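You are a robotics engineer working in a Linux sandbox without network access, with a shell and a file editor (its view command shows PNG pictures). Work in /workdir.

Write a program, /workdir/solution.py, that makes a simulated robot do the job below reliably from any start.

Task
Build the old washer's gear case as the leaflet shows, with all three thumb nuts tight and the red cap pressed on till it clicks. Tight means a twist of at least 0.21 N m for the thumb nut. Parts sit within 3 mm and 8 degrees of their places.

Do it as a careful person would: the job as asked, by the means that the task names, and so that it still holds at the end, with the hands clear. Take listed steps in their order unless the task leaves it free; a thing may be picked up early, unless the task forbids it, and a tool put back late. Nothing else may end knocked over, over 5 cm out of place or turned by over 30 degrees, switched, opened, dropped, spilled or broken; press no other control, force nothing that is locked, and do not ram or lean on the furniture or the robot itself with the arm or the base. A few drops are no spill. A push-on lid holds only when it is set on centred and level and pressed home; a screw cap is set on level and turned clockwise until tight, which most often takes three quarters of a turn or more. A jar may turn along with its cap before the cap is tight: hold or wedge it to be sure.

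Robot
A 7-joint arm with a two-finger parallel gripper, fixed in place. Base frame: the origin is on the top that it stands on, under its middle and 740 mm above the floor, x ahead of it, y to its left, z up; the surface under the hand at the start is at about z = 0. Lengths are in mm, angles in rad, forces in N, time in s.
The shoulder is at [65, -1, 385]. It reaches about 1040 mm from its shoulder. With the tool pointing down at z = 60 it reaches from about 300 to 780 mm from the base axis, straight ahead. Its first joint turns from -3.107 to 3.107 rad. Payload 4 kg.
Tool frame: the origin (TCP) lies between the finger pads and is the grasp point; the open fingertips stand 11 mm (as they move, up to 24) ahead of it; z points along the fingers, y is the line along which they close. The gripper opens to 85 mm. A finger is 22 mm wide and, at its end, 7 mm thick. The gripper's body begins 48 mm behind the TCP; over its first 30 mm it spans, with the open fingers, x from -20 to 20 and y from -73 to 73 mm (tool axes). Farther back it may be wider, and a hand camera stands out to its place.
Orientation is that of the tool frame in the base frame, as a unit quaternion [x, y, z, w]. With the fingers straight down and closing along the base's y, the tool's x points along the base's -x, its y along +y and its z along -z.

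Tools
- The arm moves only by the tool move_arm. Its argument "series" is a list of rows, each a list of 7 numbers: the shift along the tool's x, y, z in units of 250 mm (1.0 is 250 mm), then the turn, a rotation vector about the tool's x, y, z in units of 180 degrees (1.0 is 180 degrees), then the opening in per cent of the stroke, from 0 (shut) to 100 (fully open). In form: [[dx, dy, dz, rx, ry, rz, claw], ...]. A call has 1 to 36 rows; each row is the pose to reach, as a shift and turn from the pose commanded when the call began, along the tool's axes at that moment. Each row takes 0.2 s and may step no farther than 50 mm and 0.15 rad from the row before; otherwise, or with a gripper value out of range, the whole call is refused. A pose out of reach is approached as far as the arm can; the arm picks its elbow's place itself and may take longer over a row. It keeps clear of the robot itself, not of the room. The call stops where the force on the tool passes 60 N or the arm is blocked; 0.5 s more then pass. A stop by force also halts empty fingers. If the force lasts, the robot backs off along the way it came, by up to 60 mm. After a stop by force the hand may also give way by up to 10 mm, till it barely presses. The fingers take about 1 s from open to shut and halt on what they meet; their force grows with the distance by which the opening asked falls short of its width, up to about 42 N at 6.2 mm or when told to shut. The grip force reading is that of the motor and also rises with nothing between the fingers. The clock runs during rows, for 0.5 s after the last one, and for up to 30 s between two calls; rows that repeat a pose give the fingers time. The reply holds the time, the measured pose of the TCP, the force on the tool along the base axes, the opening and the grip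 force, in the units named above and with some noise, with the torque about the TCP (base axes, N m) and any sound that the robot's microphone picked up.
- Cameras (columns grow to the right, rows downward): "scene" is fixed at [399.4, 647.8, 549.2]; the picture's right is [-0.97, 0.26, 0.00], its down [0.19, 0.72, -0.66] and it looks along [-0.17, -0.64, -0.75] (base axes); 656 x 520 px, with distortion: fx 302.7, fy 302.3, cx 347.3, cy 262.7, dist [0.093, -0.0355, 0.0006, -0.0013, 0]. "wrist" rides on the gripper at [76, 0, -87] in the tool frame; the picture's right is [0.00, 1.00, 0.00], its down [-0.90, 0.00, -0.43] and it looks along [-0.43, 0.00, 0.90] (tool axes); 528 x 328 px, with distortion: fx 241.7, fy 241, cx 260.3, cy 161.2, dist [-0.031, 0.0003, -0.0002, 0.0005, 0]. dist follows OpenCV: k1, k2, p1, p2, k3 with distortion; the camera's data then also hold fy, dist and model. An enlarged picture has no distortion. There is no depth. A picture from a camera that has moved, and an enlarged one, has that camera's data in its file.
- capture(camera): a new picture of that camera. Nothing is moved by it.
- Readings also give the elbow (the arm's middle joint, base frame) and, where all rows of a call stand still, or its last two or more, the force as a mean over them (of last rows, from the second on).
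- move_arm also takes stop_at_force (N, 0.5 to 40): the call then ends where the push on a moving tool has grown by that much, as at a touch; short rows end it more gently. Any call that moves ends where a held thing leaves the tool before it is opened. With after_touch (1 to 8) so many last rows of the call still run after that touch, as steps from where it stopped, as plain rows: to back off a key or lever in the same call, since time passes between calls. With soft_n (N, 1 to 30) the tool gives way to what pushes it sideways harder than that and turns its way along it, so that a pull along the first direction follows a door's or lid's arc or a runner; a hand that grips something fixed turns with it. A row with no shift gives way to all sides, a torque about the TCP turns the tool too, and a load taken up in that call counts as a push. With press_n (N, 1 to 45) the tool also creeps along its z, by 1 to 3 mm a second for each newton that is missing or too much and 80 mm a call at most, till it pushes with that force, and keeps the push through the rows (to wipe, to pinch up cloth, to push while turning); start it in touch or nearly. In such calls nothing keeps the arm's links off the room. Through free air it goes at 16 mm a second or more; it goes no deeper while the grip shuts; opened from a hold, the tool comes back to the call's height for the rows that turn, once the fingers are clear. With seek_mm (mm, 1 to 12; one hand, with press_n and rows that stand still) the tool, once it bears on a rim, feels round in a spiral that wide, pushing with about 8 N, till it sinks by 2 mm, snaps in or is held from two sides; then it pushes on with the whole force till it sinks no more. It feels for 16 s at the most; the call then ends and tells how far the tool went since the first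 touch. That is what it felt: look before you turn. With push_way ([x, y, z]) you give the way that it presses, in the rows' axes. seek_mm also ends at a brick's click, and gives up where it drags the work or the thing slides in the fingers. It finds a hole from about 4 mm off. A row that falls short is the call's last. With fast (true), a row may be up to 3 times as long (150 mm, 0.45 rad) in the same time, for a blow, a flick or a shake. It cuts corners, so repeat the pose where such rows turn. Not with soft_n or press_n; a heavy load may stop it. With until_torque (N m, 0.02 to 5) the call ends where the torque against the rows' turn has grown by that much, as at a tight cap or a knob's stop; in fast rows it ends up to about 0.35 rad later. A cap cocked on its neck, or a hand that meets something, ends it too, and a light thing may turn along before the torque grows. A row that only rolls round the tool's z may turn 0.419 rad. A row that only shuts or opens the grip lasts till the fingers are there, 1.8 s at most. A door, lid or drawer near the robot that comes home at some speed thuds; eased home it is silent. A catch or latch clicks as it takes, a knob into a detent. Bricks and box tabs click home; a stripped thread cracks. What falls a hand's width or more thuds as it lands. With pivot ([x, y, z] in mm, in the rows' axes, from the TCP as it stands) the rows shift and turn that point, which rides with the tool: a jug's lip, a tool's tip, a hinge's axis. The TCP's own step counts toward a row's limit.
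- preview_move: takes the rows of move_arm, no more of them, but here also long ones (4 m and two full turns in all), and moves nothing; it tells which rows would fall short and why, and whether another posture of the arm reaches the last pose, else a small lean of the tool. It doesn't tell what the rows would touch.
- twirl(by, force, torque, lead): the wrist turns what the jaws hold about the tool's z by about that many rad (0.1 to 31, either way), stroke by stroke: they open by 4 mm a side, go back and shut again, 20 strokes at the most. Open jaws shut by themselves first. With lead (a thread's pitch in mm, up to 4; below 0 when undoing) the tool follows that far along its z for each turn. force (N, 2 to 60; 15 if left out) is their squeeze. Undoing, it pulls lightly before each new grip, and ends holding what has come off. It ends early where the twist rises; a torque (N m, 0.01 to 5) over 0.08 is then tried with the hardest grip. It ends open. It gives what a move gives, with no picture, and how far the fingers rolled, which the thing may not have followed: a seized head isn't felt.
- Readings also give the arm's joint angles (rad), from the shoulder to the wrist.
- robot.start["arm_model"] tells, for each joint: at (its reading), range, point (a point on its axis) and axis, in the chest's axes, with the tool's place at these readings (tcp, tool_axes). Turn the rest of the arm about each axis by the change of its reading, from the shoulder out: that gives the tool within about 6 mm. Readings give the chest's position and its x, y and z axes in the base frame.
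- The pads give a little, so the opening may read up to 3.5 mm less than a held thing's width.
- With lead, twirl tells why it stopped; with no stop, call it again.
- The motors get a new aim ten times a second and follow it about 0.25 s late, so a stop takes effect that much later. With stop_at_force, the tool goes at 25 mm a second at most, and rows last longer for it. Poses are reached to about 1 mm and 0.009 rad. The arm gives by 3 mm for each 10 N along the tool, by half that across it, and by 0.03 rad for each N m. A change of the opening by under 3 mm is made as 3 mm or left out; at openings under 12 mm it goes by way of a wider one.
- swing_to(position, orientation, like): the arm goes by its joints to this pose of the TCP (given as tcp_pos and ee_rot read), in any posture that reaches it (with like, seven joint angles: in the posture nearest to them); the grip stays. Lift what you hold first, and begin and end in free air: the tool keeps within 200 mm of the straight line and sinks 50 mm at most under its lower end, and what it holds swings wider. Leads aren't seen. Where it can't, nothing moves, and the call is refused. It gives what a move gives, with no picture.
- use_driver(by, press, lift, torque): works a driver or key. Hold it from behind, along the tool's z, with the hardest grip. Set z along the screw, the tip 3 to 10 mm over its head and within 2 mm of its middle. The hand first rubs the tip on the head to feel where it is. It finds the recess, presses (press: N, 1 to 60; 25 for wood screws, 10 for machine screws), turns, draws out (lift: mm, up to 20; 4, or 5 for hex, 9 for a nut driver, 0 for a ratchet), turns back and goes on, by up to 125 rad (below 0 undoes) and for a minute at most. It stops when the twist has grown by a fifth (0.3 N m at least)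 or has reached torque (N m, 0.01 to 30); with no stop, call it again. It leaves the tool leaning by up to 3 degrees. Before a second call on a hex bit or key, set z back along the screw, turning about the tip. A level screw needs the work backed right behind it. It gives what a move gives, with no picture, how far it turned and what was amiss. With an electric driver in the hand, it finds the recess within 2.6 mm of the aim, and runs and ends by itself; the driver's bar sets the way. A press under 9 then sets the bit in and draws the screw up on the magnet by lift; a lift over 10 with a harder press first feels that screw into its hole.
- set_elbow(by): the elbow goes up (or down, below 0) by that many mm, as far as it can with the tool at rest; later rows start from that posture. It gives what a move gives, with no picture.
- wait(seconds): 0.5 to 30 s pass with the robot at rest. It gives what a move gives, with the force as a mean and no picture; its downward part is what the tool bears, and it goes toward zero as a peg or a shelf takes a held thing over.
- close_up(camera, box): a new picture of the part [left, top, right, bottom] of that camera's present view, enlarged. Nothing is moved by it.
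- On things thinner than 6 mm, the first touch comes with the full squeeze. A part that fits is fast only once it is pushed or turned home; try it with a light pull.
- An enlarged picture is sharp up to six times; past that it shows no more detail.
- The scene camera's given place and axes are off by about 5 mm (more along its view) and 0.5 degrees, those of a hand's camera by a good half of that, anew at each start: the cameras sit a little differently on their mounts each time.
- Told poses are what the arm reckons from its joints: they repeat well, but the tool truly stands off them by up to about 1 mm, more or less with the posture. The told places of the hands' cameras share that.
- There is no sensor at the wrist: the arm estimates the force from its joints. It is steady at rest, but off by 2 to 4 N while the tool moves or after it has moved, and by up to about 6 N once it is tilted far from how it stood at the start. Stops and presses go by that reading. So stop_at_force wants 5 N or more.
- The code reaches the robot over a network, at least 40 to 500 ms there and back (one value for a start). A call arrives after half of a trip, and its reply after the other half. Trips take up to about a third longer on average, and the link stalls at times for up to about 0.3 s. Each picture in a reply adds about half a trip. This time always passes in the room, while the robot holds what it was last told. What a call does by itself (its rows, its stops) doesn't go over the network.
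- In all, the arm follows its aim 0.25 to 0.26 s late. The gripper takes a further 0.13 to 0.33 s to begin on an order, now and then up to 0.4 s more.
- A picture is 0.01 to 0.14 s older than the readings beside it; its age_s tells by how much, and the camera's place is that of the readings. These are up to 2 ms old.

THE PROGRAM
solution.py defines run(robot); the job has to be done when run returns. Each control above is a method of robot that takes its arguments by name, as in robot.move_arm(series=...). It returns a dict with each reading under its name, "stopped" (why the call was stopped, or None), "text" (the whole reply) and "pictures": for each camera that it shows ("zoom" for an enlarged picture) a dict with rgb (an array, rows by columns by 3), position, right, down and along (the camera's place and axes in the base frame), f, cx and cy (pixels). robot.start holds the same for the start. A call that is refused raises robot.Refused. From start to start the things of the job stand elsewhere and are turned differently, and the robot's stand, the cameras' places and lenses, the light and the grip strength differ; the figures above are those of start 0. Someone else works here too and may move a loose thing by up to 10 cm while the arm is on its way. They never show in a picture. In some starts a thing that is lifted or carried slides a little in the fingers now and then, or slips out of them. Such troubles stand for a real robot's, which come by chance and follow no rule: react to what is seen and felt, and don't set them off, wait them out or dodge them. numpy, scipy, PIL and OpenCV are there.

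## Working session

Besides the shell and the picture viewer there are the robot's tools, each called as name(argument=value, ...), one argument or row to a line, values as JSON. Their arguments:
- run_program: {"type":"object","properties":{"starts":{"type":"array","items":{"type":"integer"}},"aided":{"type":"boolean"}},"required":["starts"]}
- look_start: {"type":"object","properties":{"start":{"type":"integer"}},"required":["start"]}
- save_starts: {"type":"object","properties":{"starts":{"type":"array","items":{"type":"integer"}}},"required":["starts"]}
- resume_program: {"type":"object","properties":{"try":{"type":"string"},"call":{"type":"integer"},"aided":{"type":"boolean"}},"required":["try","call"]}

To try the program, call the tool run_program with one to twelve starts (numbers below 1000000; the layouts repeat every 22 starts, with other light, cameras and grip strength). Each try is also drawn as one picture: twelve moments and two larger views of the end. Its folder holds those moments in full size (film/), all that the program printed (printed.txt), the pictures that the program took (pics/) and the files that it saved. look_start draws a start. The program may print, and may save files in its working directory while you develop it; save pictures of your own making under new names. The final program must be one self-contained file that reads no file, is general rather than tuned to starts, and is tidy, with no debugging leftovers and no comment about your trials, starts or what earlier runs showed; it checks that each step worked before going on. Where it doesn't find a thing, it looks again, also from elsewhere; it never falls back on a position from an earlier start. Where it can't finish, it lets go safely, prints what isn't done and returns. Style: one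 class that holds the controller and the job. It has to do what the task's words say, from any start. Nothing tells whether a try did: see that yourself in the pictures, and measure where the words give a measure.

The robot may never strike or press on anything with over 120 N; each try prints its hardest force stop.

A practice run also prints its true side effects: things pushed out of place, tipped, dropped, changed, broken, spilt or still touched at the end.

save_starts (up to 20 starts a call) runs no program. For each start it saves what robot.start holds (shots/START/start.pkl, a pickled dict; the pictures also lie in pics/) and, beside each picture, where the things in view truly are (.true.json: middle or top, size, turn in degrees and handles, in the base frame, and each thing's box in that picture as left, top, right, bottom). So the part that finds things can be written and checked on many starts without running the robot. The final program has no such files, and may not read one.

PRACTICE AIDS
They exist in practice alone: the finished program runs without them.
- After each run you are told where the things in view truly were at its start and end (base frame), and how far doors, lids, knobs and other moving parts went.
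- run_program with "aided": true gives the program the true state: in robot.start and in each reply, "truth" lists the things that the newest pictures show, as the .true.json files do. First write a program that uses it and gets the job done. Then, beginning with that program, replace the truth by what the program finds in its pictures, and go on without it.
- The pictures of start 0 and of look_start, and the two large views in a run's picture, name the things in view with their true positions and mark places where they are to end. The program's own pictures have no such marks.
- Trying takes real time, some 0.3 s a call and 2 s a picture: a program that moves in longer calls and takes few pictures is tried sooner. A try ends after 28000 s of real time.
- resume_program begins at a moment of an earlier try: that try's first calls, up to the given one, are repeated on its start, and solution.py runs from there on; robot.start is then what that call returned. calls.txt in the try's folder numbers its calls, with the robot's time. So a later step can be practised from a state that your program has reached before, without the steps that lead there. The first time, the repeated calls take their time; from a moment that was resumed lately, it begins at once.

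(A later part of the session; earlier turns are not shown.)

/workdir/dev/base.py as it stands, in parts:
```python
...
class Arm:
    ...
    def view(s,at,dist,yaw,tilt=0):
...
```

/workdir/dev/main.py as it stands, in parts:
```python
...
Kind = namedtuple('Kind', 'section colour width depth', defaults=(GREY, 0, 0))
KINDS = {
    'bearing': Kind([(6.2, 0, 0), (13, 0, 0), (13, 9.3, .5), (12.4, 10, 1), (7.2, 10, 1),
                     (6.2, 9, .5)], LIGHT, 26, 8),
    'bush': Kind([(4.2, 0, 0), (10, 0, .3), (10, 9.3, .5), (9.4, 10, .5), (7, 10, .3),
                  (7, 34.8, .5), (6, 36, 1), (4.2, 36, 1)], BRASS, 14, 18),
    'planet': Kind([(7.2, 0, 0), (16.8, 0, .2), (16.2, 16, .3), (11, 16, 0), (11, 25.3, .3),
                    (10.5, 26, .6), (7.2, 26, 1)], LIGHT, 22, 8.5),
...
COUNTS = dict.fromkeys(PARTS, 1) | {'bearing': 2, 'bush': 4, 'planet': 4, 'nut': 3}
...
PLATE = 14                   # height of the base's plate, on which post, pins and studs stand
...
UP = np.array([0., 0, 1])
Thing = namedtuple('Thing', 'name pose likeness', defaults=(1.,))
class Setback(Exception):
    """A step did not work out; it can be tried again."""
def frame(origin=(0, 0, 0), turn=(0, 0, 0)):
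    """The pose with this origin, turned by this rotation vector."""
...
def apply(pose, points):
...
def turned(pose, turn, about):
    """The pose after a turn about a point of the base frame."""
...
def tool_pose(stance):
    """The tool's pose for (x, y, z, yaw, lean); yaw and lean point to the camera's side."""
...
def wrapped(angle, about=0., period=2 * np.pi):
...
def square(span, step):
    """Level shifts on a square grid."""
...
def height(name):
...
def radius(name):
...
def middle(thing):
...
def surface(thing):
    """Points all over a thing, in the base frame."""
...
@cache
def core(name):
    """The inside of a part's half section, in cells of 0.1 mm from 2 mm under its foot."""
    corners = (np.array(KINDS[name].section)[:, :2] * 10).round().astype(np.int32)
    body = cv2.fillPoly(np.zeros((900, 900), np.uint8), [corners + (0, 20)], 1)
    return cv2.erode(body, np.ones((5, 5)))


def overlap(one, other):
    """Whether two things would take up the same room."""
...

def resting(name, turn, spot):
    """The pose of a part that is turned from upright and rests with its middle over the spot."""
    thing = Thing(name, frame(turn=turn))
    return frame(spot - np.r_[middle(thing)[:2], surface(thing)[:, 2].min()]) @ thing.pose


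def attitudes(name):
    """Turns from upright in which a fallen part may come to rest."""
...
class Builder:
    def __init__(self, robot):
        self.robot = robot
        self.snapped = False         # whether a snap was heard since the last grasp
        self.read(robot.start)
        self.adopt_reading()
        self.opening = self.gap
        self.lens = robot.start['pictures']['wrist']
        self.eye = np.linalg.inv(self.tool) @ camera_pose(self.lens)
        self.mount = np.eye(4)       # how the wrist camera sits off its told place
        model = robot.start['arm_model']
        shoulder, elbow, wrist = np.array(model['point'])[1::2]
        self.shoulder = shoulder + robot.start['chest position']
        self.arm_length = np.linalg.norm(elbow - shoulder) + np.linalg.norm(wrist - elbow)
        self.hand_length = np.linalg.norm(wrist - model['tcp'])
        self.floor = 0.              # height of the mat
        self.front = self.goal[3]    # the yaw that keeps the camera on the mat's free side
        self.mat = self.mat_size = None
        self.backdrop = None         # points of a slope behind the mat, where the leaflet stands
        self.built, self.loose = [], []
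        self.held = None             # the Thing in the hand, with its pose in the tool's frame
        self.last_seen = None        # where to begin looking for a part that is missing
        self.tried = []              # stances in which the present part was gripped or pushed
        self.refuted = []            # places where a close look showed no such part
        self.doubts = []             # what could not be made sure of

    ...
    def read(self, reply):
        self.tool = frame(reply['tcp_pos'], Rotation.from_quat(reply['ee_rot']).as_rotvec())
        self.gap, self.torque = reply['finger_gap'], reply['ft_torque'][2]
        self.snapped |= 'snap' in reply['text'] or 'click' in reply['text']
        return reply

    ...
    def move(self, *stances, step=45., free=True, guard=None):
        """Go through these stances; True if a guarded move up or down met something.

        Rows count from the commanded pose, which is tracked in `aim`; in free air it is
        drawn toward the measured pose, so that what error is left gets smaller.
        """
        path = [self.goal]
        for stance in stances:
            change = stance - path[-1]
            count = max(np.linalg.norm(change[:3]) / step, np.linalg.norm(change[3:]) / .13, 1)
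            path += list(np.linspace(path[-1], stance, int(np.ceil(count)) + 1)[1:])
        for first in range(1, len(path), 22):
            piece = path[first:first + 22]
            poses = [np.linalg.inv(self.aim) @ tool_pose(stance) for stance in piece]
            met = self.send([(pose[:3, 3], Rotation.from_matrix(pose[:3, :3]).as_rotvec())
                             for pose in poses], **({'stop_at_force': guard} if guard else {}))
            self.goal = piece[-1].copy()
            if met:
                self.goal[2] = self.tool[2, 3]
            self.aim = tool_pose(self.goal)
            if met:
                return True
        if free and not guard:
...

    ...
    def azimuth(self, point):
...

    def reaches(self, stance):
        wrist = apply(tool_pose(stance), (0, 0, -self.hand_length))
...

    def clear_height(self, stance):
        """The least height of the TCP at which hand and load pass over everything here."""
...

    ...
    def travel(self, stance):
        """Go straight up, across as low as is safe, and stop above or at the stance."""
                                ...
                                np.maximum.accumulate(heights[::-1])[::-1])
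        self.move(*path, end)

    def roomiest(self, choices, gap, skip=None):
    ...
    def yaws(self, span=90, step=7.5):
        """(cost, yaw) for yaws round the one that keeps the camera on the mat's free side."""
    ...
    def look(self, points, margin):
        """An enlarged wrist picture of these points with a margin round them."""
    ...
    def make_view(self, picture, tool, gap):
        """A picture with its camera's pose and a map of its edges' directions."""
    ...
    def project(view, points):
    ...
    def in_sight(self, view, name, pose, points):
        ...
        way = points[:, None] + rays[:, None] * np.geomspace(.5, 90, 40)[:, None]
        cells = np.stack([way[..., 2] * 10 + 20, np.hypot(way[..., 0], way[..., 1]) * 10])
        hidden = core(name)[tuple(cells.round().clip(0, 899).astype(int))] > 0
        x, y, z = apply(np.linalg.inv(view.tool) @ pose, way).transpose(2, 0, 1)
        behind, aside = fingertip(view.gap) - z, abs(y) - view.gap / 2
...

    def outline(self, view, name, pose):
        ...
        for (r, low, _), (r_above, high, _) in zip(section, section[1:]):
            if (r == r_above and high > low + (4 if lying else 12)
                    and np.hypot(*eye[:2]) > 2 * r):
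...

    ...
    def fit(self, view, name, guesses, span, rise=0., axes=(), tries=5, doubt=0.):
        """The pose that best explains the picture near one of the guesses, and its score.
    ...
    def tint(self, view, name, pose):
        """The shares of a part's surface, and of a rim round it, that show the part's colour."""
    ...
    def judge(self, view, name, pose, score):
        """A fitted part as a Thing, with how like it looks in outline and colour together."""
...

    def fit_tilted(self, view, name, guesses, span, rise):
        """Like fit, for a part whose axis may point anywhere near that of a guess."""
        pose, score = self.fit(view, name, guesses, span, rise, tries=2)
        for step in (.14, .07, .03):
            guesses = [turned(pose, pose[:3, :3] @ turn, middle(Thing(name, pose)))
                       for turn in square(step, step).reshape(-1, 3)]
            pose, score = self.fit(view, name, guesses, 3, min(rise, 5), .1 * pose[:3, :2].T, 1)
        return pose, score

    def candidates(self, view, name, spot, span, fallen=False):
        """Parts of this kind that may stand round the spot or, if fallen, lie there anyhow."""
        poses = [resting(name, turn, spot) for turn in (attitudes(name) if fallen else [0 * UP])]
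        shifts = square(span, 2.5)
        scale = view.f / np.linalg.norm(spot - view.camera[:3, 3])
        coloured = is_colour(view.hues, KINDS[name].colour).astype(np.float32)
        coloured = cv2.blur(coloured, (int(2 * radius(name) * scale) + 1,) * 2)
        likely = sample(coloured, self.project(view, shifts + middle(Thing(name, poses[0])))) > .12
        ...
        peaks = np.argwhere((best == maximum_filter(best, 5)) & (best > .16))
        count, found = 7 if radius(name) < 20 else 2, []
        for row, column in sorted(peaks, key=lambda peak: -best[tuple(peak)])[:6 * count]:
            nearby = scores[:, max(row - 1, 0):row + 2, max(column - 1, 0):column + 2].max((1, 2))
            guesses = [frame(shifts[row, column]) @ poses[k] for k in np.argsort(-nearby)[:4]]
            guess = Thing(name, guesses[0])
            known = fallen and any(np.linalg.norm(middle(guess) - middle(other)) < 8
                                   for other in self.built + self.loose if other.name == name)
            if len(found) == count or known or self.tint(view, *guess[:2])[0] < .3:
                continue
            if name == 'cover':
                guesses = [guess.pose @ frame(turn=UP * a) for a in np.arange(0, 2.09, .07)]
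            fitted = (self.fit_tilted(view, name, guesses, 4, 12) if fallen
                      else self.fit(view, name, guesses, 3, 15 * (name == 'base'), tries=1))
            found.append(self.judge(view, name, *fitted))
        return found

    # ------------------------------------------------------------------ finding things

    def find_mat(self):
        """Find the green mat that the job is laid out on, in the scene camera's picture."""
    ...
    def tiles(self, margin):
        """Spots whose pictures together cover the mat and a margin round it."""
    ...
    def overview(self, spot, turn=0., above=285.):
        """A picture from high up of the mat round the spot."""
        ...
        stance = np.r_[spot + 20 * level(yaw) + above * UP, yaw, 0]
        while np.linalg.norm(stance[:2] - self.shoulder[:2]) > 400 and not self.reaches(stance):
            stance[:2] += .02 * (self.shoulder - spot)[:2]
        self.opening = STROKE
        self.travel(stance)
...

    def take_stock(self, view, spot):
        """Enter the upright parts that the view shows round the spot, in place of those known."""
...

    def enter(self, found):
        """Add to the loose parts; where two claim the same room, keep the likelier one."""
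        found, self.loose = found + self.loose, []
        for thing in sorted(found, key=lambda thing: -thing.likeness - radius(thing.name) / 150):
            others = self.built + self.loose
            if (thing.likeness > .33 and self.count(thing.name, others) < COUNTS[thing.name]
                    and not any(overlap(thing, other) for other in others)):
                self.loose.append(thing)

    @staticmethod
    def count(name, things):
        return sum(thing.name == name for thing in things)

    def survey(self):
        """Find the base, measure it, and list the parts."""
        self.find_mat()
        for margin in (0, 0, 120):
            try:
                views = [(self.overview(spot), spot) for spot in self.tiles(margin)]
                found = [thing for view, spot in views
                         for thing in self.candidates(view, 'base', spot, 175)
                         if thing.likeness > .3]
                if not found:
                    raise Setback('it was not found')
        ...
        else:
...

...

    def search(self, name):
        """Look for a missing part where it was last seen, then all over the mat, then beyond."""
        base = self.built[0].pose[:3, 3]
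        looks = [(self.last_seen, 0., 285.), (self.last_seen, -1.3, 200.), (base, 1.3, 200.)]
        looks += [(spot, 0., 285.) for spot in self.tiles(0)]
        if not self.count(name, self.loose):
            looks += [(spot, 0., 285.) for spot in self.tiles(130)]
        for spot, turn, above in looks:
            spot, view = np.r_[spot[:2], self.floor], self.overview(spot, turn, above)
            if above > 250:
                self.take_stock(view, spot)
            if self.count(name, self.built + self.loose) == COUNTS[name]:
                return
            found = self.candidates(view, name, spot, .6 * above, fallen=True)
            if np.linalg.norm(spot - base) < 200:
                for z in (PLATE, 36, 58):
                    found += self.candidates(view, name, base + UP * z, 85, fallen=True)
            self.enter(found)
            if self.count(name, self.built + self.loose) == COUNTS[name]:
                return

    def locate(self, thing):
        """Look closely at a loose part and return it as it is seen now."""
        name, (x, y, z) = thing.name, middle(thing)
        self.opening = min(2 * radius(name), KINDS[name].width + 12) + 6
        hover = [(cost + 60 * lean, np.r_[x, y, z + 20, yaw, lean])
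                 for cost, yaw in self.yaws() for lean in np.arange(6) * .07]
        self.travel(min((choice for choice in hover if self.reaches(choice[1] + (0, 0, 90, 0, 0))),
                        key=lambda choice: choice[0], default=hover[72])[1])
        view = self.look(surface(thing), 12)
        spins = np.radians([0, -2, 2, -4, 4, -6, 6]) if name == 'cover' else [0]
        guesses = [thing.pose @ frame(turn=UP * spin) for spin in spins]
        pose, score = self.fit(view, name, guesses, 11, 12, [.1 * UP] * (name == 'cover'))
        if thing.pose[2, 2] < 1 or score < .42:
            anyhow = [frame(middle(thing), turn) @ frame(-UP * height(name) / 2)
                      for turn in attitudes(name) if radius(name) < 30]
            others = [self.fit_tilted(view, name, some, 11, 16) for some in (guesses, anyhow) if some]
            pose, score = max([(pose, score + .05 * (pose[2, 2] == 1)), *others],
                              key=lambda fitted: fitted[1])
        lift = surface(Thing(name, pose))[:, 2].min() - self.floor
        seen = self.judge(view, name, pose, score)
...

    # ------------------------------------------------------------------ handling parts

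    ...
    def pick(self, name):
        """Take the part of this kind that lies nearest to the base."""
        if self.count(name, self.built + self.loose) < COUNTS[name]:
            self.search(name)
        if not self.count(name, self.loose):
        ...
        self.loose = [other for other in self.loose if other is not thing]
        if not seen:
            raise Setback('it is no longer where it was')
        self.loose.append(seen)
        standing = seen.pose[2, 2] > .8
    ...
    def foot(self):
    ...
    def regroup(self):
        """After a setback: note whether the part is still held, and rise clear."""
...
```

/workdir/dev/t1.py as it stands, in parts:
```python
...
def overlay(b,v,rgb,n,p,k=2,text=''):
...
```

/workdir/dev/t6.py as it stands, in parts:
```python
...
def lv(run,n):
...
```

```bash
cd /workdir && cat > /tmp/p.py <<'E'
import re
f='/workdir/dev/main.py'; s=open(f).read()
def rep(a,b,n=1):
    global s
    assert s.count(a)==n,(s.count(a),a); s=s.replace(a,b)
def between(a,b,new):
    global s
    i=s.index(a); j=s.index(b,i); s=s[:i]+new+s[j:]
between("    def fit_tilted(","    def candidates(",'''    def fit_tilted(self, view, name, guesses, span, rise):
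        """Like fit, for a part whose axis may point anywhere near that of a guess."""
        pose, score = self.fit(view, name, guesses, span, rise, tries=2)
        for step in (.14, .07, .03):
            guesses = [turned(pose, pose[:3, :3] @ turn, middle(Thing(name, pose)))
                       for turn in square(step, step).reshape(-1, 3)]
            guesses = [self.grounded(view, Thing(name, guess), 0).pose for guess in guesses]
            pose, score = self.fit(view, name, guesses, 3, min(rise, 4), .1 * pose[:3, :2].T, 1)
        return pose, score

    def grounded(self, view, thing, within):
        """The thing slid along the line of sight onto the mat, if it is at most `within` over it."""
        lift, ray = surface(thing)[:, 2].min() - self.floor, middle(thing) - view.camera[:3, 3]
        return thing._replace(pose=frame(-ray * lift / ray[2] * (lift < within)) @ thing.pose)

''')
between("        view = self.look(surface(thing), 12)\n        spins","    # ------------------------------------------------------------------ handling",'''        return self.recognise(self.look(surface(thing), 12), thing)

    def recognise(self, view, thing):
        """The part that a close view shows near the thing's place, if any."""
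        name = thing.name
        spins = np.radians([0, -2, 2, -4, 4, -6, 6]) if name == 'cover' else [0]
        guesses = [thing.pose @ frame(turn=UP * spin) for spin in spins]
        pose, score = self.fit(view, name, guesses, 11, 12, [.1 * UP] * (name == 'cover'))
        seen = self.judge(view, name, pose, score)
        if thing.pose[2, 2] < 1 or score < .42:
            anyhow = [frame(middle(thing), turn) @ frame(-UP * height(name) / 2)
                      for turn in attitudes(name) if radius(name) < 30]
            others = [self.judge(view, name, *self.fit_tilted(view, name, some, 11, rise))
                      for some, rise in ((guesses, 16), (anyhow, 0)) if some]
            seen = max(seen, *others, key=lambda fit: fit.likeness + .04 * (fit.pose[2, 2] == 1))
        if (surface(seen)[:, 2].min() < self.floor - 5 or seen.likeness < .27
                or any(overlap(seen, other) for other in self.built)):
            return None
        return self.grounded(view, seen, 3.5)

''')
rep("thing.likeness > .33 and","thing.likeness > .28 and")
rep("self.tint(view, *guess[:2])[0] < .3","self.tint(view, *guess[:2])[0] < .25")
open(f,'w').write(s)
E
python /tmp/p.py && cat > dev/t12.py <<'E'
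# fallen-part test on the forced-drop pictures
import sys; sys.path.insert(0,'/workdir/dev')
from t6 import *
from multiprocessing import Pool
np.set_printoptions(precision=2,suppress=True,linewidth=200)
cases=[]
for f in sorted(glob.glob('/workdir/runs/*/drop*.pk')):
    d=pickle.load(open(f,'rb')); d['run']=f.split('/')[-2]
    if d['tilt']>4: cases.append(d)
blank=dict(built=[],loose=[],floor=7.5,mat=cases[0]['mat'],mat_size=cases[0]['mat_size'])
for n in (106,126): cases.append(dict(blank,run='015_start6',name='bush',centre=np.array([502,433,17.]),tilt=97,far=n,near=None))
cases.append(dict(blank,run='017_start6',name='sun',centre=np.array([315,478,21.]),tilt=97,far=44,near=47))
cases.append(dict(blank,run='017_start7',name='sun',centre=np.array([330,485,21.]),tilt=97,far=107,near=None))
cases.append(dict(blank,run='017_start10',name='sun',centre=np.array([330,485,21.]),tilt=97,far=127,near=None))
def one(d):
    name,c=d['name'],d['centre']; t0=time.time(); out=[]
    def load(n):
        b,v,p=lv(d['run'],n); b.floor=d['floor']; b.mat,b.mat_size=d['mat'],d['mat_size']; b.refuted=[]
        b.built=[Thing(*x) for x in d['built'] if x[0] not in('post','stud') or np.linalg.norm(x[1][:2,3]-(350,345))<1 or abs(np.linalg.norm(x[1][:2,3]-(350,345))-71)<1]; b.loose=[Thing(*x) for x in d['loose']]; return b,v,p
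    b,v,p=load(d['far']); spot=np.r_[p['tcp'][0],p['tcp'][1]-20,b.floor]
    found=b.candidates(v,name,spot,171,fallen=True)
    if np.linalg.norm(c[:2]-(350,345))<100:
        for z in (14,36,58): found+=b.candidates(v,name,np.r_[350,345,b.floor+z],85,fallen=True)
    found.sort(key=lambda t:-t.likeness)
    def show(t): return f"[{t.likeness:.2f} d={np.round(middle(t)-c).astype(int).tolist()} tilt {np.degrees(np.arccos(t.pose[2,2])):.0f}{' OV' if any(overlap(t,o) for o in b.built+b.loose) else ''}]"
    s=f"{d['run']} {name} {d['tilt']} {time.time()-t0:.0f}s far: "+' '.join(show(t) for t in found[:4])
    best=min(found,key=lambda t:np.linalg.norm(middle(t)-c)/40-t.likeness,default=None)
    if best: out.append(overlay(b,v,p['rgb'],name,best.pose,2,f'{best.likeness:.2f}')); u=2*b.project(v,middle(best)); x,y=int(np.clip(u.real-132,0,1056-264)),int(np.clip(u.imag-82,0,656-164)); out[-1]=out[-1][y:y+164,x:x+264]
    if d['near'] and best:
        t0=time.time(); b,v,p=load(d['near']); seen=b.recognise(v,best); s+=f'\n      near {time.time()-t0:.0f}s '+(show(seen) if seen else 'None')
        if seen: out.append(cv2.resize(overlay(b,v,p['rgb'],name,seen.pose,1,f'{seen.likeness:.2f}'),(264,164),interpolation=cv2.INTER_AREA))
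    while len(out)<2: out.append(np.zeros((164,264,3),np.uint8))
    return s,np.hstack(out)
if __name__=='__main__':
    cv2.setNumThreads(1)
    if sys.argv[1:]: cases=[d for d in cases if d['name'] in sys.argv[1:] or d['run'][:3] in sys.argv[1:]]
    res=Pool(2).map(one,cases,1); ims=[r[1] for r in res]
    for r in res: print(r[0])
    while len(ims)%3: ims.append(ims[0]*0)
    cv2.imwrite('/tmp/a.png',np.vstack([np.hstack(ims[k:k+3]) for k in range(0,len(ims),3)]))
E
time OMP_NUM_THREADS=1 python dev/t12.py
```

```text
017_start10 bush 97 1s far: [0.50 d=[0, -7, -13] tilt 94] [0.47 d=[0, -4, -7] tilt 97] [0.14 d=[-9, 11, 1] tilt 100] [0.07 d=[-11, 13, 19] tilt 95]
      near 1s None
017_start10 seal 37 3s far: [0.74 d=[0, -1, -4] tilt 34 OV] [0.74 d=[0, -1, -4] tilt 34 OV] [0.64 d=[-1, -1, 3] tilt 1] [0.63 d=[0, -1, 3] tilt 4]
      near 1s [0.73 d=[1, -2, -3] tilt 37 OV]
017_start10 cover 32 56s far: [0.42 d=[0, 10, 4] tilt 31] [0.42 d=[0, 10, 4] tilt 31] [0.18 d=[-3, 4, 1] tilt 16 OV] [0.17 d=[3, 15, 17] tilt 12]
      near 5s [0.46 d=[0, 11, 4] tilt 31]
017_start12 bush 97 2s far: [0.61 d=[171, -87, 8] tilt 2] [0.59 d=[177, -93, -6] tilt 1] [0.39 d=[163, -78, 9] tilt 152] [0.31 d=[-1, 1, -2] tilt 101]
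      near 2s [0.58 d=[1, 0, 0] tilt 97]
017_start12 planet 165 6s far: [0.74 d=[2, 0, 1] tilt 166] [0.42 d=[47, -61, -39] tilt 100] [0.41 d=[-85, -51, -5] tilt 146 OV] [0.34 d=[64, 37, -18] tilt 99 OV]
      near 1s None
017_start12 nut 90 7s far: [0.57 d=[-55, -86, -41] tilt 1] [0.56 d=[1, 0, -1] tilt 89] [0.48 d=[-113, 56, 47] tilt 19] [0.43 d=[61, -19, 78] tilt 14]
      near 1s [0.40 d=[1, 0, 0] tilt 88]
017_start12 pulley 8 7s far: [0.60 d=[0, 1, 2] tilt 11] [0.27 d=[167, -107, 18] tilt 69]
      near 2s [0.55 d=[1, 1, 0] tilt 8]
017_start6 bush 54 2s far: [0.60 d=[-1, -2, -12] tilt 56] [0.36 d=[5, 9, -16] tilt 178] [0.32 d=[214, -57, -22] tilt 166 OV] [0.30 d=[-5, -8, -15] tilt 98]
      near 2s [0.55 d=[0, 0, 0] tilt 55]
017_start7 bush 97 7s far: [0.71 d=[39, -106, 8] tilt 4 OV] [0.60 d=[6, -74, 7] tilt 0 OV] [0.60 d=[39, -114, 8] tilt 169 OV] [0.46 d=[37, -104, 22] tilt 130 OV]
      near 1s [0.59 d=[0, 0, 0] tilt 98]
017_start9 nut 45 7s far: [0.60 d=[-398, -149, -41] tilt 2] [0.38 d=[-218, -6, 17] tilt 10] [0.27 d=[-215, -88, 51] tilt 107] [0.20 d=[-190, -60, 66] tilt 71]
      near 0s None
015_start6 bush 97 2s far: [0.79 d=[-45, -59, -8] tilt 2] [0.59 d=[-154, -60, 9] tilt 2] [0.56 d=[3, 0, -8] tilt 96] [0.24 d=[-8, -9, 0] tilt 10]
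015_start6 bush 97 2s far: [0.75 d=[150, -19, -1] tilt 0] [0.37 d=[-4, -3, -17] tilt 139] [0.13 d=[15, 5, -7] tilt 171] [0.13 d=[-4, 3, 10] tilt 128]
017_start6 sun 97 18s far: [0.59 d=[163, -5, 1] tilt 21] [0.47 d=[-83, -5, 51] tilt 19] [0.46 d=[200, -2, 22] tilt 24] [0.30 d=[-33, -117, -1] tilt 46]
      near 3s None
017_start7 sun 97 11s far: [0.60 d=[203, -16, -11] tilt 26] [0.40 d=[-114, -20, 14] tilt 28] [0.39 d=[5, -12, -21] tilt 96] [0.27 d=[86, -132, -1] tilt 47]
017_start10 sun 97 19s far: [0.54 d=[-101, -1, 50] tilt 25] [0.45 d=[19, -3, -15] tilt 92] [0.40 d=[-119, -27, -1] tilt 28] [0.33 d=[-170, -15, 26] tilt 34]
real	1m35.030s
user	2m44.163s
sys	0m4.244s
```

View /tmp/a.png

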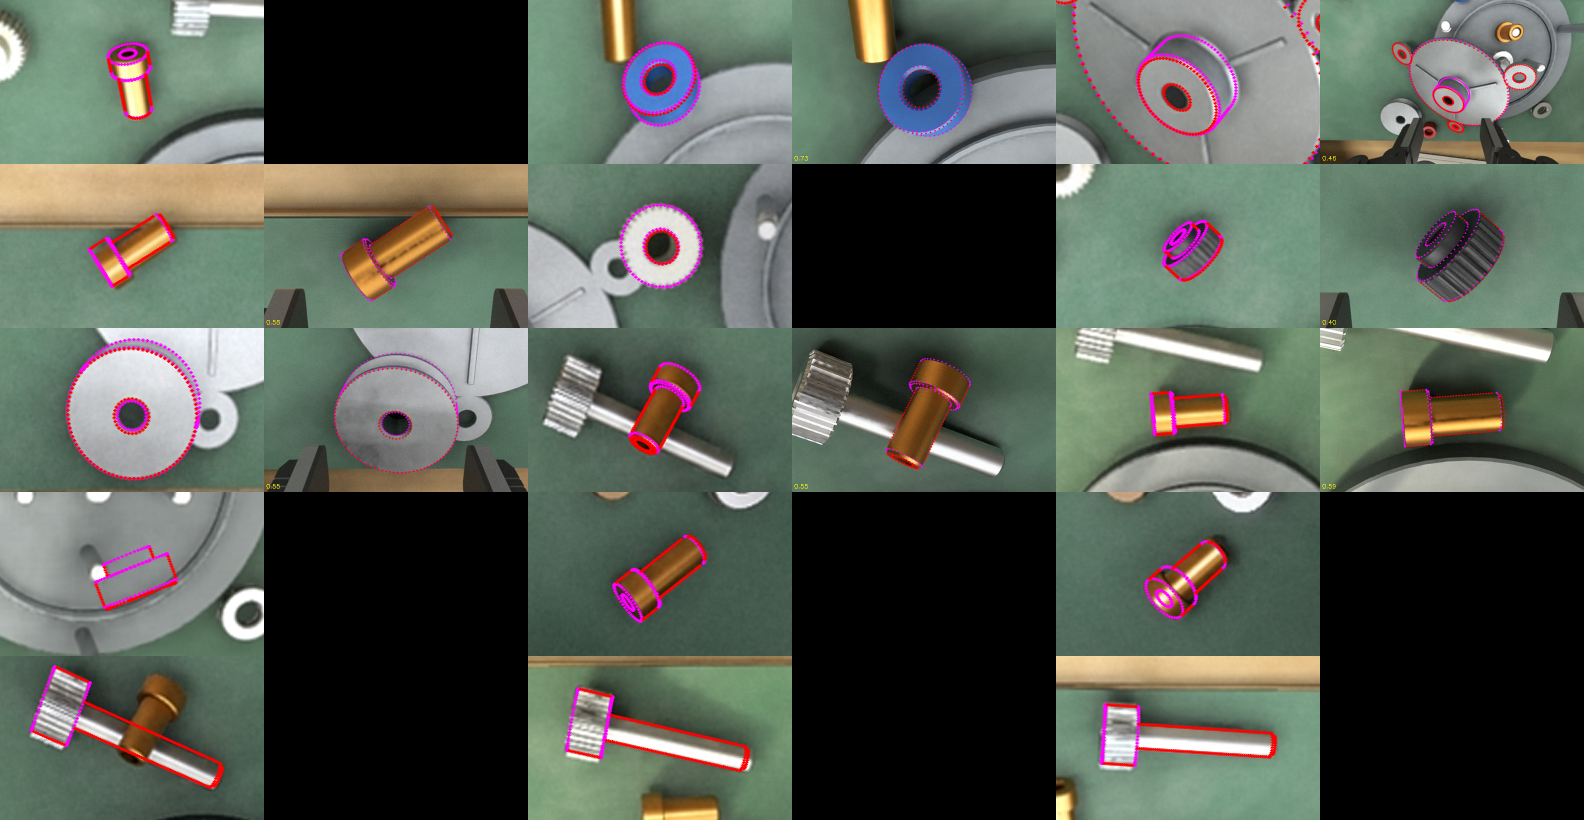

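```bash
cd /workdir && cat > /tmp/e.py <<'E'
f='/workdir/dev/main.py'; s=open(f).read()
def rep(a,b,n=1):
    global s
    assert s.count(a)==n,(s.count(a),a); s=s.replace(a,b)
def between(a,b,new):
    global s
    i=s.index(a); j=s.index(b,i); s=s[:i]+new+s[j:]
def save(): open(f,'w').write(s)
E
cat > /tmp/p.py <<'E'
exec(open('/tmp/e.py').read())
between("    def fit_tilted(","    def grounded(",'''    def fit_tilted(self, view, name, guesses, span, rise):
        """Like fit, for a part whose axis may point anywhere near that of a guess.

        Unless it is free to `rise`, it rests on the mat.
        """
        pose, score = self.fit(view, name, guesses, span, rise, tries=2)
        for step in (.14, .07, .03):
            guesses = [turned(pose, pose[:3, :3] @ turn, middle(Thing(name, pose)))
                       for turn in square(step, step).reshape(-1, 3)]
            guesses = [self.grounded(view, Thing(name, guess), 0 if rise else np.inf).pose
                       for guess in guesses]
            pose, score = self.fit(view, name, guesses, 3, min(rise, 3), .1 * pose[:3, :2].T, 1)
        return pose, score

''')
between("        count, found = 7 if","    # ------------------------------------------------------------------ finding",'''        count, found = 7 if radius(name) < 20 else 2, []
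        known = [middle(other) for other in self.built + self.loose
                 if other.name == name or radius(other.name) < 20] + self.refuted if fallen else []
        for row, column in sorted(peaks, key=lambda peak: -best[tuple(peak)])[:9 * count]:
            nearby = scores[:, max(row - 1, 0):row + 2, max(column - 1, 0):column + 2].max((1, 2))
            guesses = [frame(shifts[row, column]) @ poses[k] for k in np.argsort(-nearby)[:4]]
            guess = Thing(name, guesses[0])
            apart = self.project(view, np.reshape(known, (-1, 3))) - self.project(view, middle(guess))
            if (len(found) == count or (abs(apart) < 8 * scale).any()
                    or self.tint(view, name, guess.pose)[0] < .25):
                continue
            if name == 'cover':
                guesses = [guess.pose @ frame(turn=UP * a) for a in np.arange(0, 2.09, .07)]
            fitted = (self.fit_tilted(view, name, guesses, 4, 12 * (spot[2] > self.floor)) if fallen
                      else self.fit(view, name, guesses, 3, 15 * (name == 'base'), tries=1))
            found.append(self.judge(view, name, *fitted))
        return found

''')
rep('''            anyhow = [frame(middle(thing), turn) @ frame(-UP * height(name) / 2)
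                      for turn in attitudes(name) if radius(name) < 30]
            others = [self.judge(view, name, *self.fit_tilted(view, name, some, 11, rise))
                      for some, rise in ((guesses, 16), (anyhow, 0)) if some]
''','''            anyhow = [frame(middle(thing), turn) @ frame(-UP * height(name) / 2)
                      for turn in attitudes(name) if radius(name) < 30]
            raised = surface(thing)[:, 2].min() > self.floor + 3.5
            others = [self.judge(view, name, *self.fit_tilted(view, name, some, 11, rise))
                      for some, rise in ((guesses, 16), (guesses, 0), (anyhow, 3 * raised)) if some]
''')
save()
E
python /tmp/p.py && sed -i "s/b.refuted=\[\]/b.refuted=[]; b.dbg=1/" dev/t12.py && python - <<'E'
s=open('/workdir/dev/t12.py').read()
s=s.replace("cases.append(dict(blank,run='017_start6',name='sun'","cases.append(dict(pickle.load(open('/workdir/runs/017_start6/drop01.pk','rb')),run='017_start6',name='sun'")
s=s.replace("cases.append(dict(blank,run='017_start7',name='sun'","cases.append(dict(pickle.load(open('/workdir/runs/017_start7/drop01.pk','rb')),run='017_start7',name='sun'")
s=s.replace("cases.append(dict(blank,run='017_start10',name='sun'","cases.append(dict(pickle.load(open('/workdir/runs/017_start10/drop01.pk','rb')),run='017_start10',name='sun'")
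s=s.replace("b.loose=[Thing(*x) for x in d['loose']]","b.loose=[Thing(*x) for x in d['loose'] if not x[0]==name=='sun']")
s=s.replace("if d['tilt']>4:","if d['tilt']>4 and d['name']!='cover':")
open('/workdir/dev/t12.py','w').write(s)
E
time OMP_NUM_THREADS=1 python dev/t12.py
```

```text
017_start10 bush 97 1s far: [0.46 d=[0, -1, 0] tilt 96] [0.35 d=[0, 15, 12] tilt 18] [0.14 d=[-9, 11, 1] tilt 100] [0.09 d=[-13, 4, 1] tilt 94]
      near 2s [0.62 d=[1, -1, 0] tilt 96]
017_start10 seal 37 3s far: [0.74 d=[0, -1, -3] tilt 34 OV] [0.74 d=[0, -1, -3] tilt 34 OV] [0.64 d=[-1, -1, 3] tilt 1] [0.63 d=[0, -1, 3] tilt 4]
      near 1s [0.73 d=[1, -2, -3] tilt 37 OV]
017_start12 bush 97 2s far: [0.60 d=[170, -85, 9] tilt 4] [0.39 d=[163, -78, 10] tilt 152] [0.33 d=[170, -85, 7] tilt 128] [0.28 d=[0, 2, 1] tilt 101]
      near 2s [0.58 d=[1, 0, 0] tilt 97]
017_start12 planet 165 5s far: [0.74 d=[1, 0, 0] tilt 166] [0.42 d=[-83, -49, 2] tilt 146 OV] [0.29 d=[52, -55, 1] tilt 103 OV] [0.26 d=[75, -46, 1] tilt 102 OV]
      near 1s None
017_start12 nut 90 7s far: [0.56 d=[1, 0, 0] tilt 89] [0.48 d=[-53, -65, -5] tilt 10] [0.34 d=[65, -64, -5] tilt 8 OV] [0.33 d=[97, -69, -2] tilt 35 OV]
      near 1s [0.40 d=[1, 0, 0] tilt 88]
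017_start12 pulley 8 7s far: [0.60 d=[0, 0, -1] tilt 9] [0.24 d=[163, -113, 15] tilt 52]
      near 2s [0.55 d=[1, 1, 0] tilt 8]
017_start6 bush 54 1s far: [0.57 d=[-1, 0, 1] tilt 52] [0.32 d=[6, 10, 0] tilt 176] [0.28 d=[-5, -7, -8] tilt 100] [0.28 d=[203, -50, 1] tilt 165 OV]
      near 2s [0.55 d=[0, 0, 0] tilt 55]
017_start7 bush 97 5s far: [0.45 d=[7, -65, 9] tilt 155 OV] [0.41 d=[39, -95, 9] tilt 155 OV] [0.27 d=[6, -80, 10] tilt 165 OV] [0.27 d=[0, 1, -1] tilt 96]
      near 2s [0.58 d=[0, 0, 0] tilt 98]
017_start9 nut 45 7s far: [0.52 d=[-383, -132, -4] tilt 10] [0.37 d=[-215, -7, -4] tilt 10 OV] [0.21 d=[-251, -39, 1] tilt 89 OV] [0.21 d=[-176, -79, 1] tilt 70 OV]
      near 0s None
015_start6 bush 97 2s far: [0.78 d=[-48, -55, 9] tilt 0] [0.60 d=[-154, -60, 9] tilt 2] [0.54 d=[1, 0, -1] tilt 96] [0.24 d=[-13, -6, 11] tilt 23]
015_start6 bush 97 1s far: [0.74 d=[148, -18, 9] tilt 0] [0.33 d=[0, -1, 2] tilt 105] [0.13 d=[-5, 2, 6] tilt 129] [0.09 d=[14, 9, -1] tilt 97]
017_start6 sun 97 17s far: [0.46 d=[196, 0, 31] tilt 25 OV] [0.25 d=[4, -15, -4] tilt 95] [0.21 d=[157, -2, 31] tilt 28 OV] [0.21 d=[-21, 5, 3] tilt 90]
      near 3s None
017_start7 sun 97 10s far: [0.44 d=[8, -8, 0] tilt 95] [0.41 d=[184, -5, 31] tilt 25 OV] [0.38 d=[-107, -16, 31] tilt 28 OV] [0.19 d=[-38, -117, 23] tilt 57 OV]
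017_start10 sun 97 19s far: [0.55 d=[17, 2, -1] tilt 98] [0.26 d=[5, 13, 28] tilt 44] [0.25 d=[-179, -3, 31] tilt 32 OV] [0.21 d=[-18, 25, 32] tilt 18]
real	0m56.821s
user	1m41.583s
sys	0m0.443s
```

```bash
cd /workdir && cat > /tmp/p.py <<'E'
exec(open('/tmp/e.py').read())
between("@cache\ndef core(","def resting(",'''@cache
def core(name, skin, solid):
    """A part's half section less a skin, in cells of 0.1 mm from 2 mm under its foot."""
    corners = [corner[:2] for corner in KINDS[name].section] + [(0, height(name)), (0, 0)] * solid
    cells = (np.array(corners) * 10).round().astype(np.int32) + (0, 20)
    body = cv2.fillPoly(np.zeros((900, 900), np.uint8), [cells], 1)
    return cv2.erode(body, np.ones((round(20 * skin) + 1,) * 2)) > 0


def within(name, points, skin, solid=False):
    """Which points of a part's own frame lie under its skin; if solid, its bore counts too."""
    cells = np.stack([points[..., 2] + 2, np.hypot(points[..., 0], points[..., 1])]) * 10
    return core(name, skin, solid)[tuple(cells.round().clip(0, 899).astype(int))]


def overlap(one, other):
    """Whether two things would take up the same room."""
    return np.linalg.norm(middle(one) - middle(other)) < 8 or any(
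        within(b.name, apply(np.linalg.inv(b.pose), surface(a)), 2.5, b.name != 'ring').any()
        for a, b in ((one, other), (other, one)))


''')
rep('''        cells = np.stack([way[..., 2] * 10 + 20, np.hypot(way[..., 0], way[..., 1]) * 10])
        hidden = core(name)[tuple(cells.round().clip(0, 899).astype(int))] > 0
''','''        hidden = within(name, way, .2)
''')
rep('''    def grounded(self, view, thing, within):
        """The thing slid along the line of sight onto the mat, if it is at most `within` over it."""''','''    def grounded(self, view, thing, limit):
        """The thing slid along the line of sight onto the mat, unless it is `limit` above it."""''')
rep("(lift < within)","(lift < limit)")
save()
E
python /tmp/p.py && cat > /tmp/a.py <<'E'
import sys; sys.path.insert(0,'/workdir/dev')
from t12 import *
ims=[]
for d in cases:
  if (d['name'],d['run']) in (('planet','017_start12'),('sun','017_start6')):
    b,v,p=lv(d['run'],d['near']); b.floor=d['floor']; name=d['name']
    turns=attitudes(name); anyhow=[frame(d['centre'],t)@frame(-UP*height(name)/2) for t in turns]
    for rise in (0,5):
        pose,sc=b.fit_tilted(v,name,anyhow,11,rise); t=b.judge(v,name,pose,sc); print(name,middle(t),pose[:3,2],sc,b.tint(v,name,pose),surface(t)[:,2].min(),[o[0] for o in d['built'] if overlap(t,Thing(*o))])
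        ims.append(overlay(b,v,p['rgb'],name,pose,1))
cv2.imwrite('/tmp/a.png',np.vstack([np.hstack(ims[k:k+2]) for k in range(0,len(ims),2)]))
E
python /tmp/a.py
```

```text
planet [236.51 367.65  28.22] [0.58 0.02 0.81] 0.20156240989431107 (np.float64(0.5132902479058312), np.float64(0.5333333333333333)) 7.8903726576762505 []
planet [240.71 366.23  22.36] [ 0.31 -0.06  0.95] 0.20363057880474414 (np.float64(0.5311470326559387), np.float64(0.5333333333333333)) 4.701655518641899 []
sun [319.39 463.14  22.55] [ 0.87 -0.45 -0.22] 0.3166245614101105 (np.float64(0.3467016005263168), np.float64(0.23333333333333334)) 7.6756083236132895 []
sun [304.22 494.43  53.91] [0.53 0.28 0.8 ] 0.17527692772089587 (np.float64(0.5330895298215778), np.float64(0.4642857142857143)) 11.321017258946034 []
```

View /tmp/a.png

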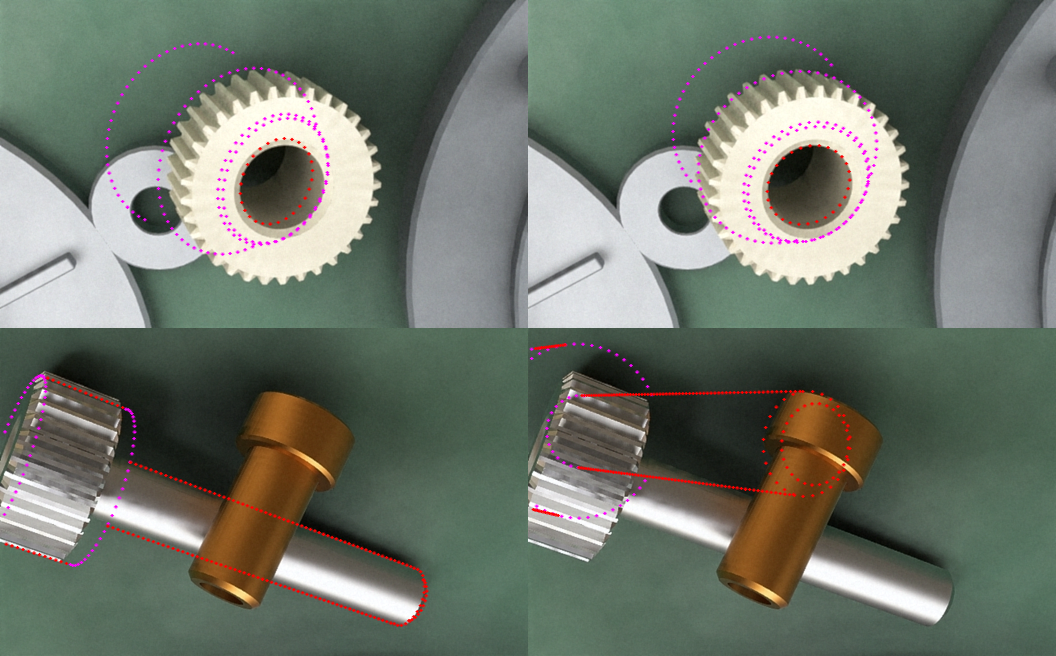

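```bash
cd /workdir && cat > /tmp/p.py <<'E'
exec(open('/tmp/e.py').read())
rep("'bush': Kind([(4.2, 0, 0), (10","'bush': Kind([(5, 0, 0), (10")
rep("'planet': Kind([(7.2, 0, 0), (16.8, 0, .2)","'planet': Kind([(7.8, 0, 0), (16.8, 0, .2)")
rep("if (r == r_above and high >","if (abs(r - r_above) < (1 if lying else .1) and high >")
between("    def search(self, name):","    def recognise(",'''    def search(self, name):
        """Look for a missing part where it was last seen, then all over the mat."""
        base = self.built[0].pose[:3, 3]
        looks = [(self.last_seen, 0., 285.), (self.last_seen, -1.3, 200.), (base, 1.3, 200.)]
        looks += [(spot, turn, 285.) for turn in (0., .5) for spot in self.tiles(80 * turn)]
        self.refuted = []
        for spot, turn, above in looks:
            try:
                self.regroup()
                spot, view = np.r_[spot[:2], self.floor], self.overview(spot, turn, above)
                if above > 250:
                    self.take_stock(view, spot)
                if not self.missing(name):
                    return
                found = self.candidates(view, name, spot, .6 * above, fallen=True)
                for z in (PLATE, 36, 58) if np.linalg.norm(spot - base) < 200 else ():
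                    found += self.candidates(view, name, base + UP * z, 85, fallen=True)
                found = [thing for thing in found if thing.likeness > .2 and self.has_room(thing)]
                for thing in sorted(found, key=lambda thing: -thing.likeness)[:3]:
                    self.enter([self.locate(thing)])
                    if not self.missing(name):
                        return
            except Setback as setback:
                print(f'While looking for the {name}: {setback}')

    def locate(self, thing):
        """Look closely at a loose part and return it as it is seen now, or None."""
        name, (x, y, z) = thing.name, middle(thing)
        self.opening = min(2 * radius(name), KINDS[name].width + 12) + 6
        hover = [(cost + 60 * lean, np.r_[x, y, z + 20, yaw, lean])
                 for cost, yaw in self.yaws() for lean in np.arange(6) * .07]
        self.travel(min((choice for choice in hover if self.reaches(choice[1] + (0, 0, 90, 0, 0))),
                        key=lambda choice: choice[0], default=hover[72])[1])
        seen = self.recognise(self.look(surface(thing), 12), thing)
        if not seen or seen.likeness < .36:
            # In a wider picture the gears' teeth blur into the circles that are looked for.
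            wider = self.recognise(self.look(middle(thing), 100), thing)
            seen = wider if wider and wider.likeness > (seen.likeness + .15 if seen else .36) else seen
        if not seen:
            self.refuted.append(middle(thing))
        return seen

''')
between("    def enter(self, found):","    def survey(",'''    def enter(self, found):
        """Add to the loose parts; where two claim the same room, keep the likelier one."""
        found, self.loose = [thing for thing in found if thing] + self.loose, []
        for thing in sorted(found, key=lambda thing: -thing.likeness - radius(thing.name) / 150):
            if thing.likeness > .27 and self.missing(thing.name) and self.has_room(thing):
                self.loose.append(thing)

    def has_room(self, thing):
        """Whether the thing can be where it seems to be: by the mat, and where nothing else is."""
        outside = abs(apply(np.linalg.inv(self.mat), middle(thing))[:2]) - self.mat_size / 2
        return (outside.max() < 60
                and all(np.linalg.norm(middle(thing) - spot) > 6 for spot in self.refuted)
                and not any(overlap(thing, other) for other in self.built + self.loose))

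    def missing(self, name):
        """How many parts of this kind are neither built in nor known to lie somewhere."""
        return COUNTS[name] - self.count(name, self.built + self.loose)

    @staticmethod
    def count(name, things):
        return sum(thing.name == name for thing in things)

''')
rep('''        if self.count(name, self.built + self.loose) < COUNTS[name]:
            self.search(name)''','''        if self.missing(name):
            self.search(name)''')
rep('''        if not seen:
            raise Setback('it is no longer where it was')''','''        if not seen:
            self.last_seen = middle(thing)
            raise Setback('it is no longer where it was')''')
between("    def reaches(self, stance):","    def clear_height(",'''    def elbow_for(self, wrist):
        """Where the elbow is when it stands highest."""
        (upper, lower), span = self.links, np.linalg.norm(wrist - self.shoulder)
        along = (wrist - self.shoulder) / span
        upward = (UP - along[2] * along) / np.hypot(*along[:2])
        out = (upper ** 2 - lower ** 2 + span ** 2) / (2 * span)
        return self.shoulder + out * along + np.sqrt(max(upper ** 2 - out ** 2, 0)) * upward

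    def reaches(self, stance):
        """Whether the arm gets there with its elbow up and its wrist bent, but not to a stop."""
        pose = tool_pose(stance)
        wrist = apply(pose, (0, 0, -self.hand_length))
        x, y, z = (wrist - self.elbow_for(wrist)) @ pose[:3, :3] / self.links[1]
        yaw = stance[3] - self.azimuth(wrist)
        roll = wrapped(np.arctan2(y, x), yaw)
        return (275 < np.linalg.norm(wrist - self.shoulder) < sum(self.links) - 25
                and np.cos(1.85) < z < np.cos(.4) and abs(roll - yaw) < 1.2
                and max(abs(yaw), abs(roll)) < 2.6)

    def raise_elbow(self):
        """Bring the elbow back up, away from the room, if it has sunk to one side."""
        sunk = (self.elbow_for(apply(self.tool, (0, 0, -self.hand_length))) - self.elbow)[2]
        if sunk > 50:
            self.read(self.robot.set_elbow(by=float(sunk)))

''')
rep("        self.arm_length = np.linalg.norm(elbow - shoulder) + np.linalg.norm(wrist - elbow)\n","        self.links = np.linalg.norm(elbow - shoulder), np.linalg.norm(wrist - elbow)\n")
rep("self.gap, self.torque = reply['finger_gap'], reply['ft_torque'][2]","self.gap, self.torque, self.elbow = reply['finger_gap'], reply['ft_torque'][2], reply['elbow']")
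rep('''        for first in range(1, len(path), 22):
            piece''','''        for first in range(1, len(path), 22):
            piece''')
rep('''        self.move(*path, end)
''','''        path = np.vstack([path, end])
        turning = np.cumsum(np.linalg.norm(np.diff(path[:, 3:], axis=0, prepend=path[:1, 3:]), axis=1))
        for leg in np.unique(turning // 1.6):
            self.raise_elbow()
            self.move(*path[turning // 1.6 == leg])
''')
rep('''        while np.linalg.norm(stance[:2] - self.shoulder[:2]) > 400 and not self.reaches(stance):
            stance[:2] += .02 * (self.shoulder - spot)[:2]
''','''        for _ in range(40):
            if not self.reaches(stance):
                out = (stance[:3] - self.shoulder)[:2]
                stance[:2] += 10 * out / np.linalg.norm(out) * np.sign(400 - np.linalg.norm(out))
''')
save()
E
python /tmp/p.py && python - <<'E'
s=open('/workdir/dev/t12.py').read()
s=s.replace("seen=b.recognise(v,best); s+=","seen=b.recognise(v,best); k=241/p['f']; q=dict(p,rgb=cv2.resize(p['rgb'],None,fx=k,fy=k,interpolation=cv2.INTER_AREA),f=241,cx=(p['cx']+.5)*k-.5,cy=(p['cy']+.5)*k-.5); w=b.recognise(b.make_view(q,v.tool,v.gap),best); s+='\\n      wide '+(show(w) if w else 'None'); s+=")
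open('/workdir/dev/t12.py','w').write(s)
E
OMP_NUM_THREADS=1 python dev/t12.py; python - <<'E'
import sys,pickle; sys.path.insert(0,'/workdir/dev')
from main import *
class R: start=pickle.load(open('/workdir/runs/017_start6/start.pk','rb'))
b=Builder(R); b.front=np.pi/2; print(b.elbow, b.elbow_for(apply(b.tool,(0,0,-b.hand_length))),b.links,b.hand_length)
for xy in ((350,345),(25,270),(28,345),(29,465),(160,315),(685,472),(490,265),(300,460)):
    print(xy)
    for lean in (-.63,0,.3,.63,1.08): print('  %5.2f'%lean,''.join('#' if b.reaches(np.r_[xy,25,b.front+np.radians(t),lean]) and b.reaches(np.r_[xy,105,b.front+np.radians(t),lean]) else '.' for t in range(-210,211,15)))
E
```

```text
017_start10 bush 97 1s far: [0.46 d=[1, -1, 0] tilt 96] [0.35 d=[0, 15, 12] tilt 18] [0.14 d=[-9, 11, 1] tilt 100] [0.09 d=[-13, 4, 1] tilt 94]
      wide [0.54 d=[1, 0, 0] tilt 96]
      near 3s [0.62 d=[1, 0, 0] tilt 96]
017_start10 seal 37 3s far: [0.74 d=[0, -1, -3] tilt 34 OV] [0.74 d=[0, -1, -3] tilt 34 OV] [0.64 d=[-1, -1, 3] tilt 1] [0.63 d=[0, -1, 3] tilt 4]
      wide [0.58 d=[0, -2, -3] tilt 34 OV]
      near 2s [0.73 d=[1, -2, -3] tilt 37 OV]
017_start12 bush 97 2s far: [0.60 d=[170, -85, 9] tilt 4] [0.36 d=[162, -77, 10] tilt 158] [0.34 d=[169, -85, 7] tilt 128] [0.28 d=[0, 2, 1] tilt 101]
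      wide [0.41 d=[-1, 3, 3] tilt 108]
      near 3s [0.58 d=[1, 0, 0] tilt 97]
017_start12 planet 165 6s far: [0.68 d=[1, 0, 0] tilt 166] [0.34 d=[-83, -48, 1] tilt 154 OV] [0.26 d=[-76, -48, 0] tilt 165 OV] [0.22 d=[-60, -81, 2] tilt 146 OV]
      wide [0.55 d=[2, -2, 1] tilt 153]
      near 3s [0.31 d=[0, 1, 0] tilt 165]
017_start12 nut 90 7s far: [0.56 d=[1, 0, 0] tilt 89] [0.48 d=[-53, -65, -5] tilt 10 OV] [0.34 d=[65, -64, -5] tilt 8 OV] [0.33 d=[97, -69, -2] tilt 35 OV]
      wide [0.55 d=[1, 0, 0] tilt 89]
      near 3s [0.40 d=[1, 0, 0] tilt 88]
017_start12 pulley 8 6s far: [0.60 d=[0, 0, -1] tilt 9] [0.24 d=[163, -113, 15] tilt 52]
      wide [0.60 d=[1, 1, 0] tilt 8]
      near 3s [0.55 d=[1, 1, 0] tilt 8]
017_start6 bush 54 1s far: [0.57 d=[-1, 0, 1] tilt 52] [0.40 d=[205, -51, 0] tilt 158 OV] [0.32 d=[5, 10, 0] tilt 176] [0.28 d=[-5, -7, -8] tilt 100]
      wide [0.44 d=[0, 0, 0] tilt 55]
      near 3s [0.55 d=[0, 0, 0] tilt 55]
017_start7 bush 97 6s far: [0.43 d=[6, -63, 9] tilt 159 OV] [0.41 d=[39, -95, 9] tilt 155 OV] [0.28 d=[6, -80, 10] tilt 165 OV] [0.27 d=[0, 1, -1] tilt 96]
      wide [0.32 d=[0, 0, 0] tilt 98]
      near 3s [0.59 d=[0, 0, 0] tilt 98]
017_start9 nut 45 7s far: [0.52 d=[-383, -132, -4] tilt 10 OV] [0.37 d=[-215, -7, -4] tilt 10 OV] [0.21 d=[-251, -39, 1] tilt 89 OV] [0.21 d=[-176, -79, 1] tilt 70 OV]
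      wide None
      near 1s None
015_start6 bush 97 2s far: [0.78 d=[-48, -55, 9] tilt 0] [0.60 d=[-154, -60, 9] tilt 2] [0.55 d=[1, 0, -1] tilt 96] [0.24 d=[-13, -6, 11] tilt 23]
015_start6 bush 97 1s far: [0.74 d=[148, -18, 9] tilt 0] [0.33 d=[0, -1, 2] tilt 106] [0.14 d=[-5, 1, 7] tilt 134]
017_start6 sun 97 16s far: [0.46 d=[196, 0, 31] tilt 25 OV] [0.25 d=[4, -15, -4] tilt 95] [0.21 d=[157, -2, 31] tilt 28 OV] [0.21 d=[-21, 5, 3] tilt 90]
      wide None
      near 5s None
017_start7 sun 97 10s far: [0.44 d=[8, -8, 0] tilt 95] [0.41 d=[184, -5, 31] tilt 25 OV] [0.38 d=[-107, -16, 31] tilt 28 OV] [0.19 d=[-38, -117, 23] tilt 57 OV]
017_start10 sun 97 19s far: [0.55 d=[17, 2, -1] tilt 98] [0.26 d=[5, 13, 28] tilt 44] [0.25 d=[-179, -3, 31] tilt 32 OV] [0.21 d=[-18, 25, 32] tilt 18]
[114.1, 133.1, 781.0] [104.92234005 134.950449   780.64163773] (np.float64(420.73862432631495), np.float64(314.47812324548113)) 309.50046849722213
(350, 345)
  -0.63 .....##############..........
   0.00 .............................
   0.30 ....###..........###.........
   0.63 .............................
   1.08 .............................
(25, 270)
  -0.63 .........############........
   0.00 .............................
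   0.30 .............................
   0.63 .............................
   1.08 .............................
(28, 345)
  -0.63 ........#############........
   0.00 .............................
   0.30 .............................
   0.63 .............................
   1.08 .............................
(29, 465)
  -0.63 .......###############.......
   0.00 .............................
   0.30 ......####..........###......
   0.63 .............................
   1.08 .............................
(160, 315)
  -0.63 .......#############.........
   0.00 .............................
   0.30 .............................
   0.63 .............................
   1.08 .............................
(685, 472)
  -0.63 .##................##........
   0.00 .............................
   0.30 .........####................
   0.63 .......##....##..............
   1.08 .......#......#..............
(490, 265)
  -0.63 ...###############...........
   0.00 .####################........
   0.30 ..####.........####..........
   0.63 ...###..........##...........
   1.08 ...#..............#..........
(300, 460)
  -0.63 .....################........
   0.00 ...####################......
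   0.30 ....#####........#####.......
   0.63 .....###.........####........
   1.08 .....#.............#.........
```

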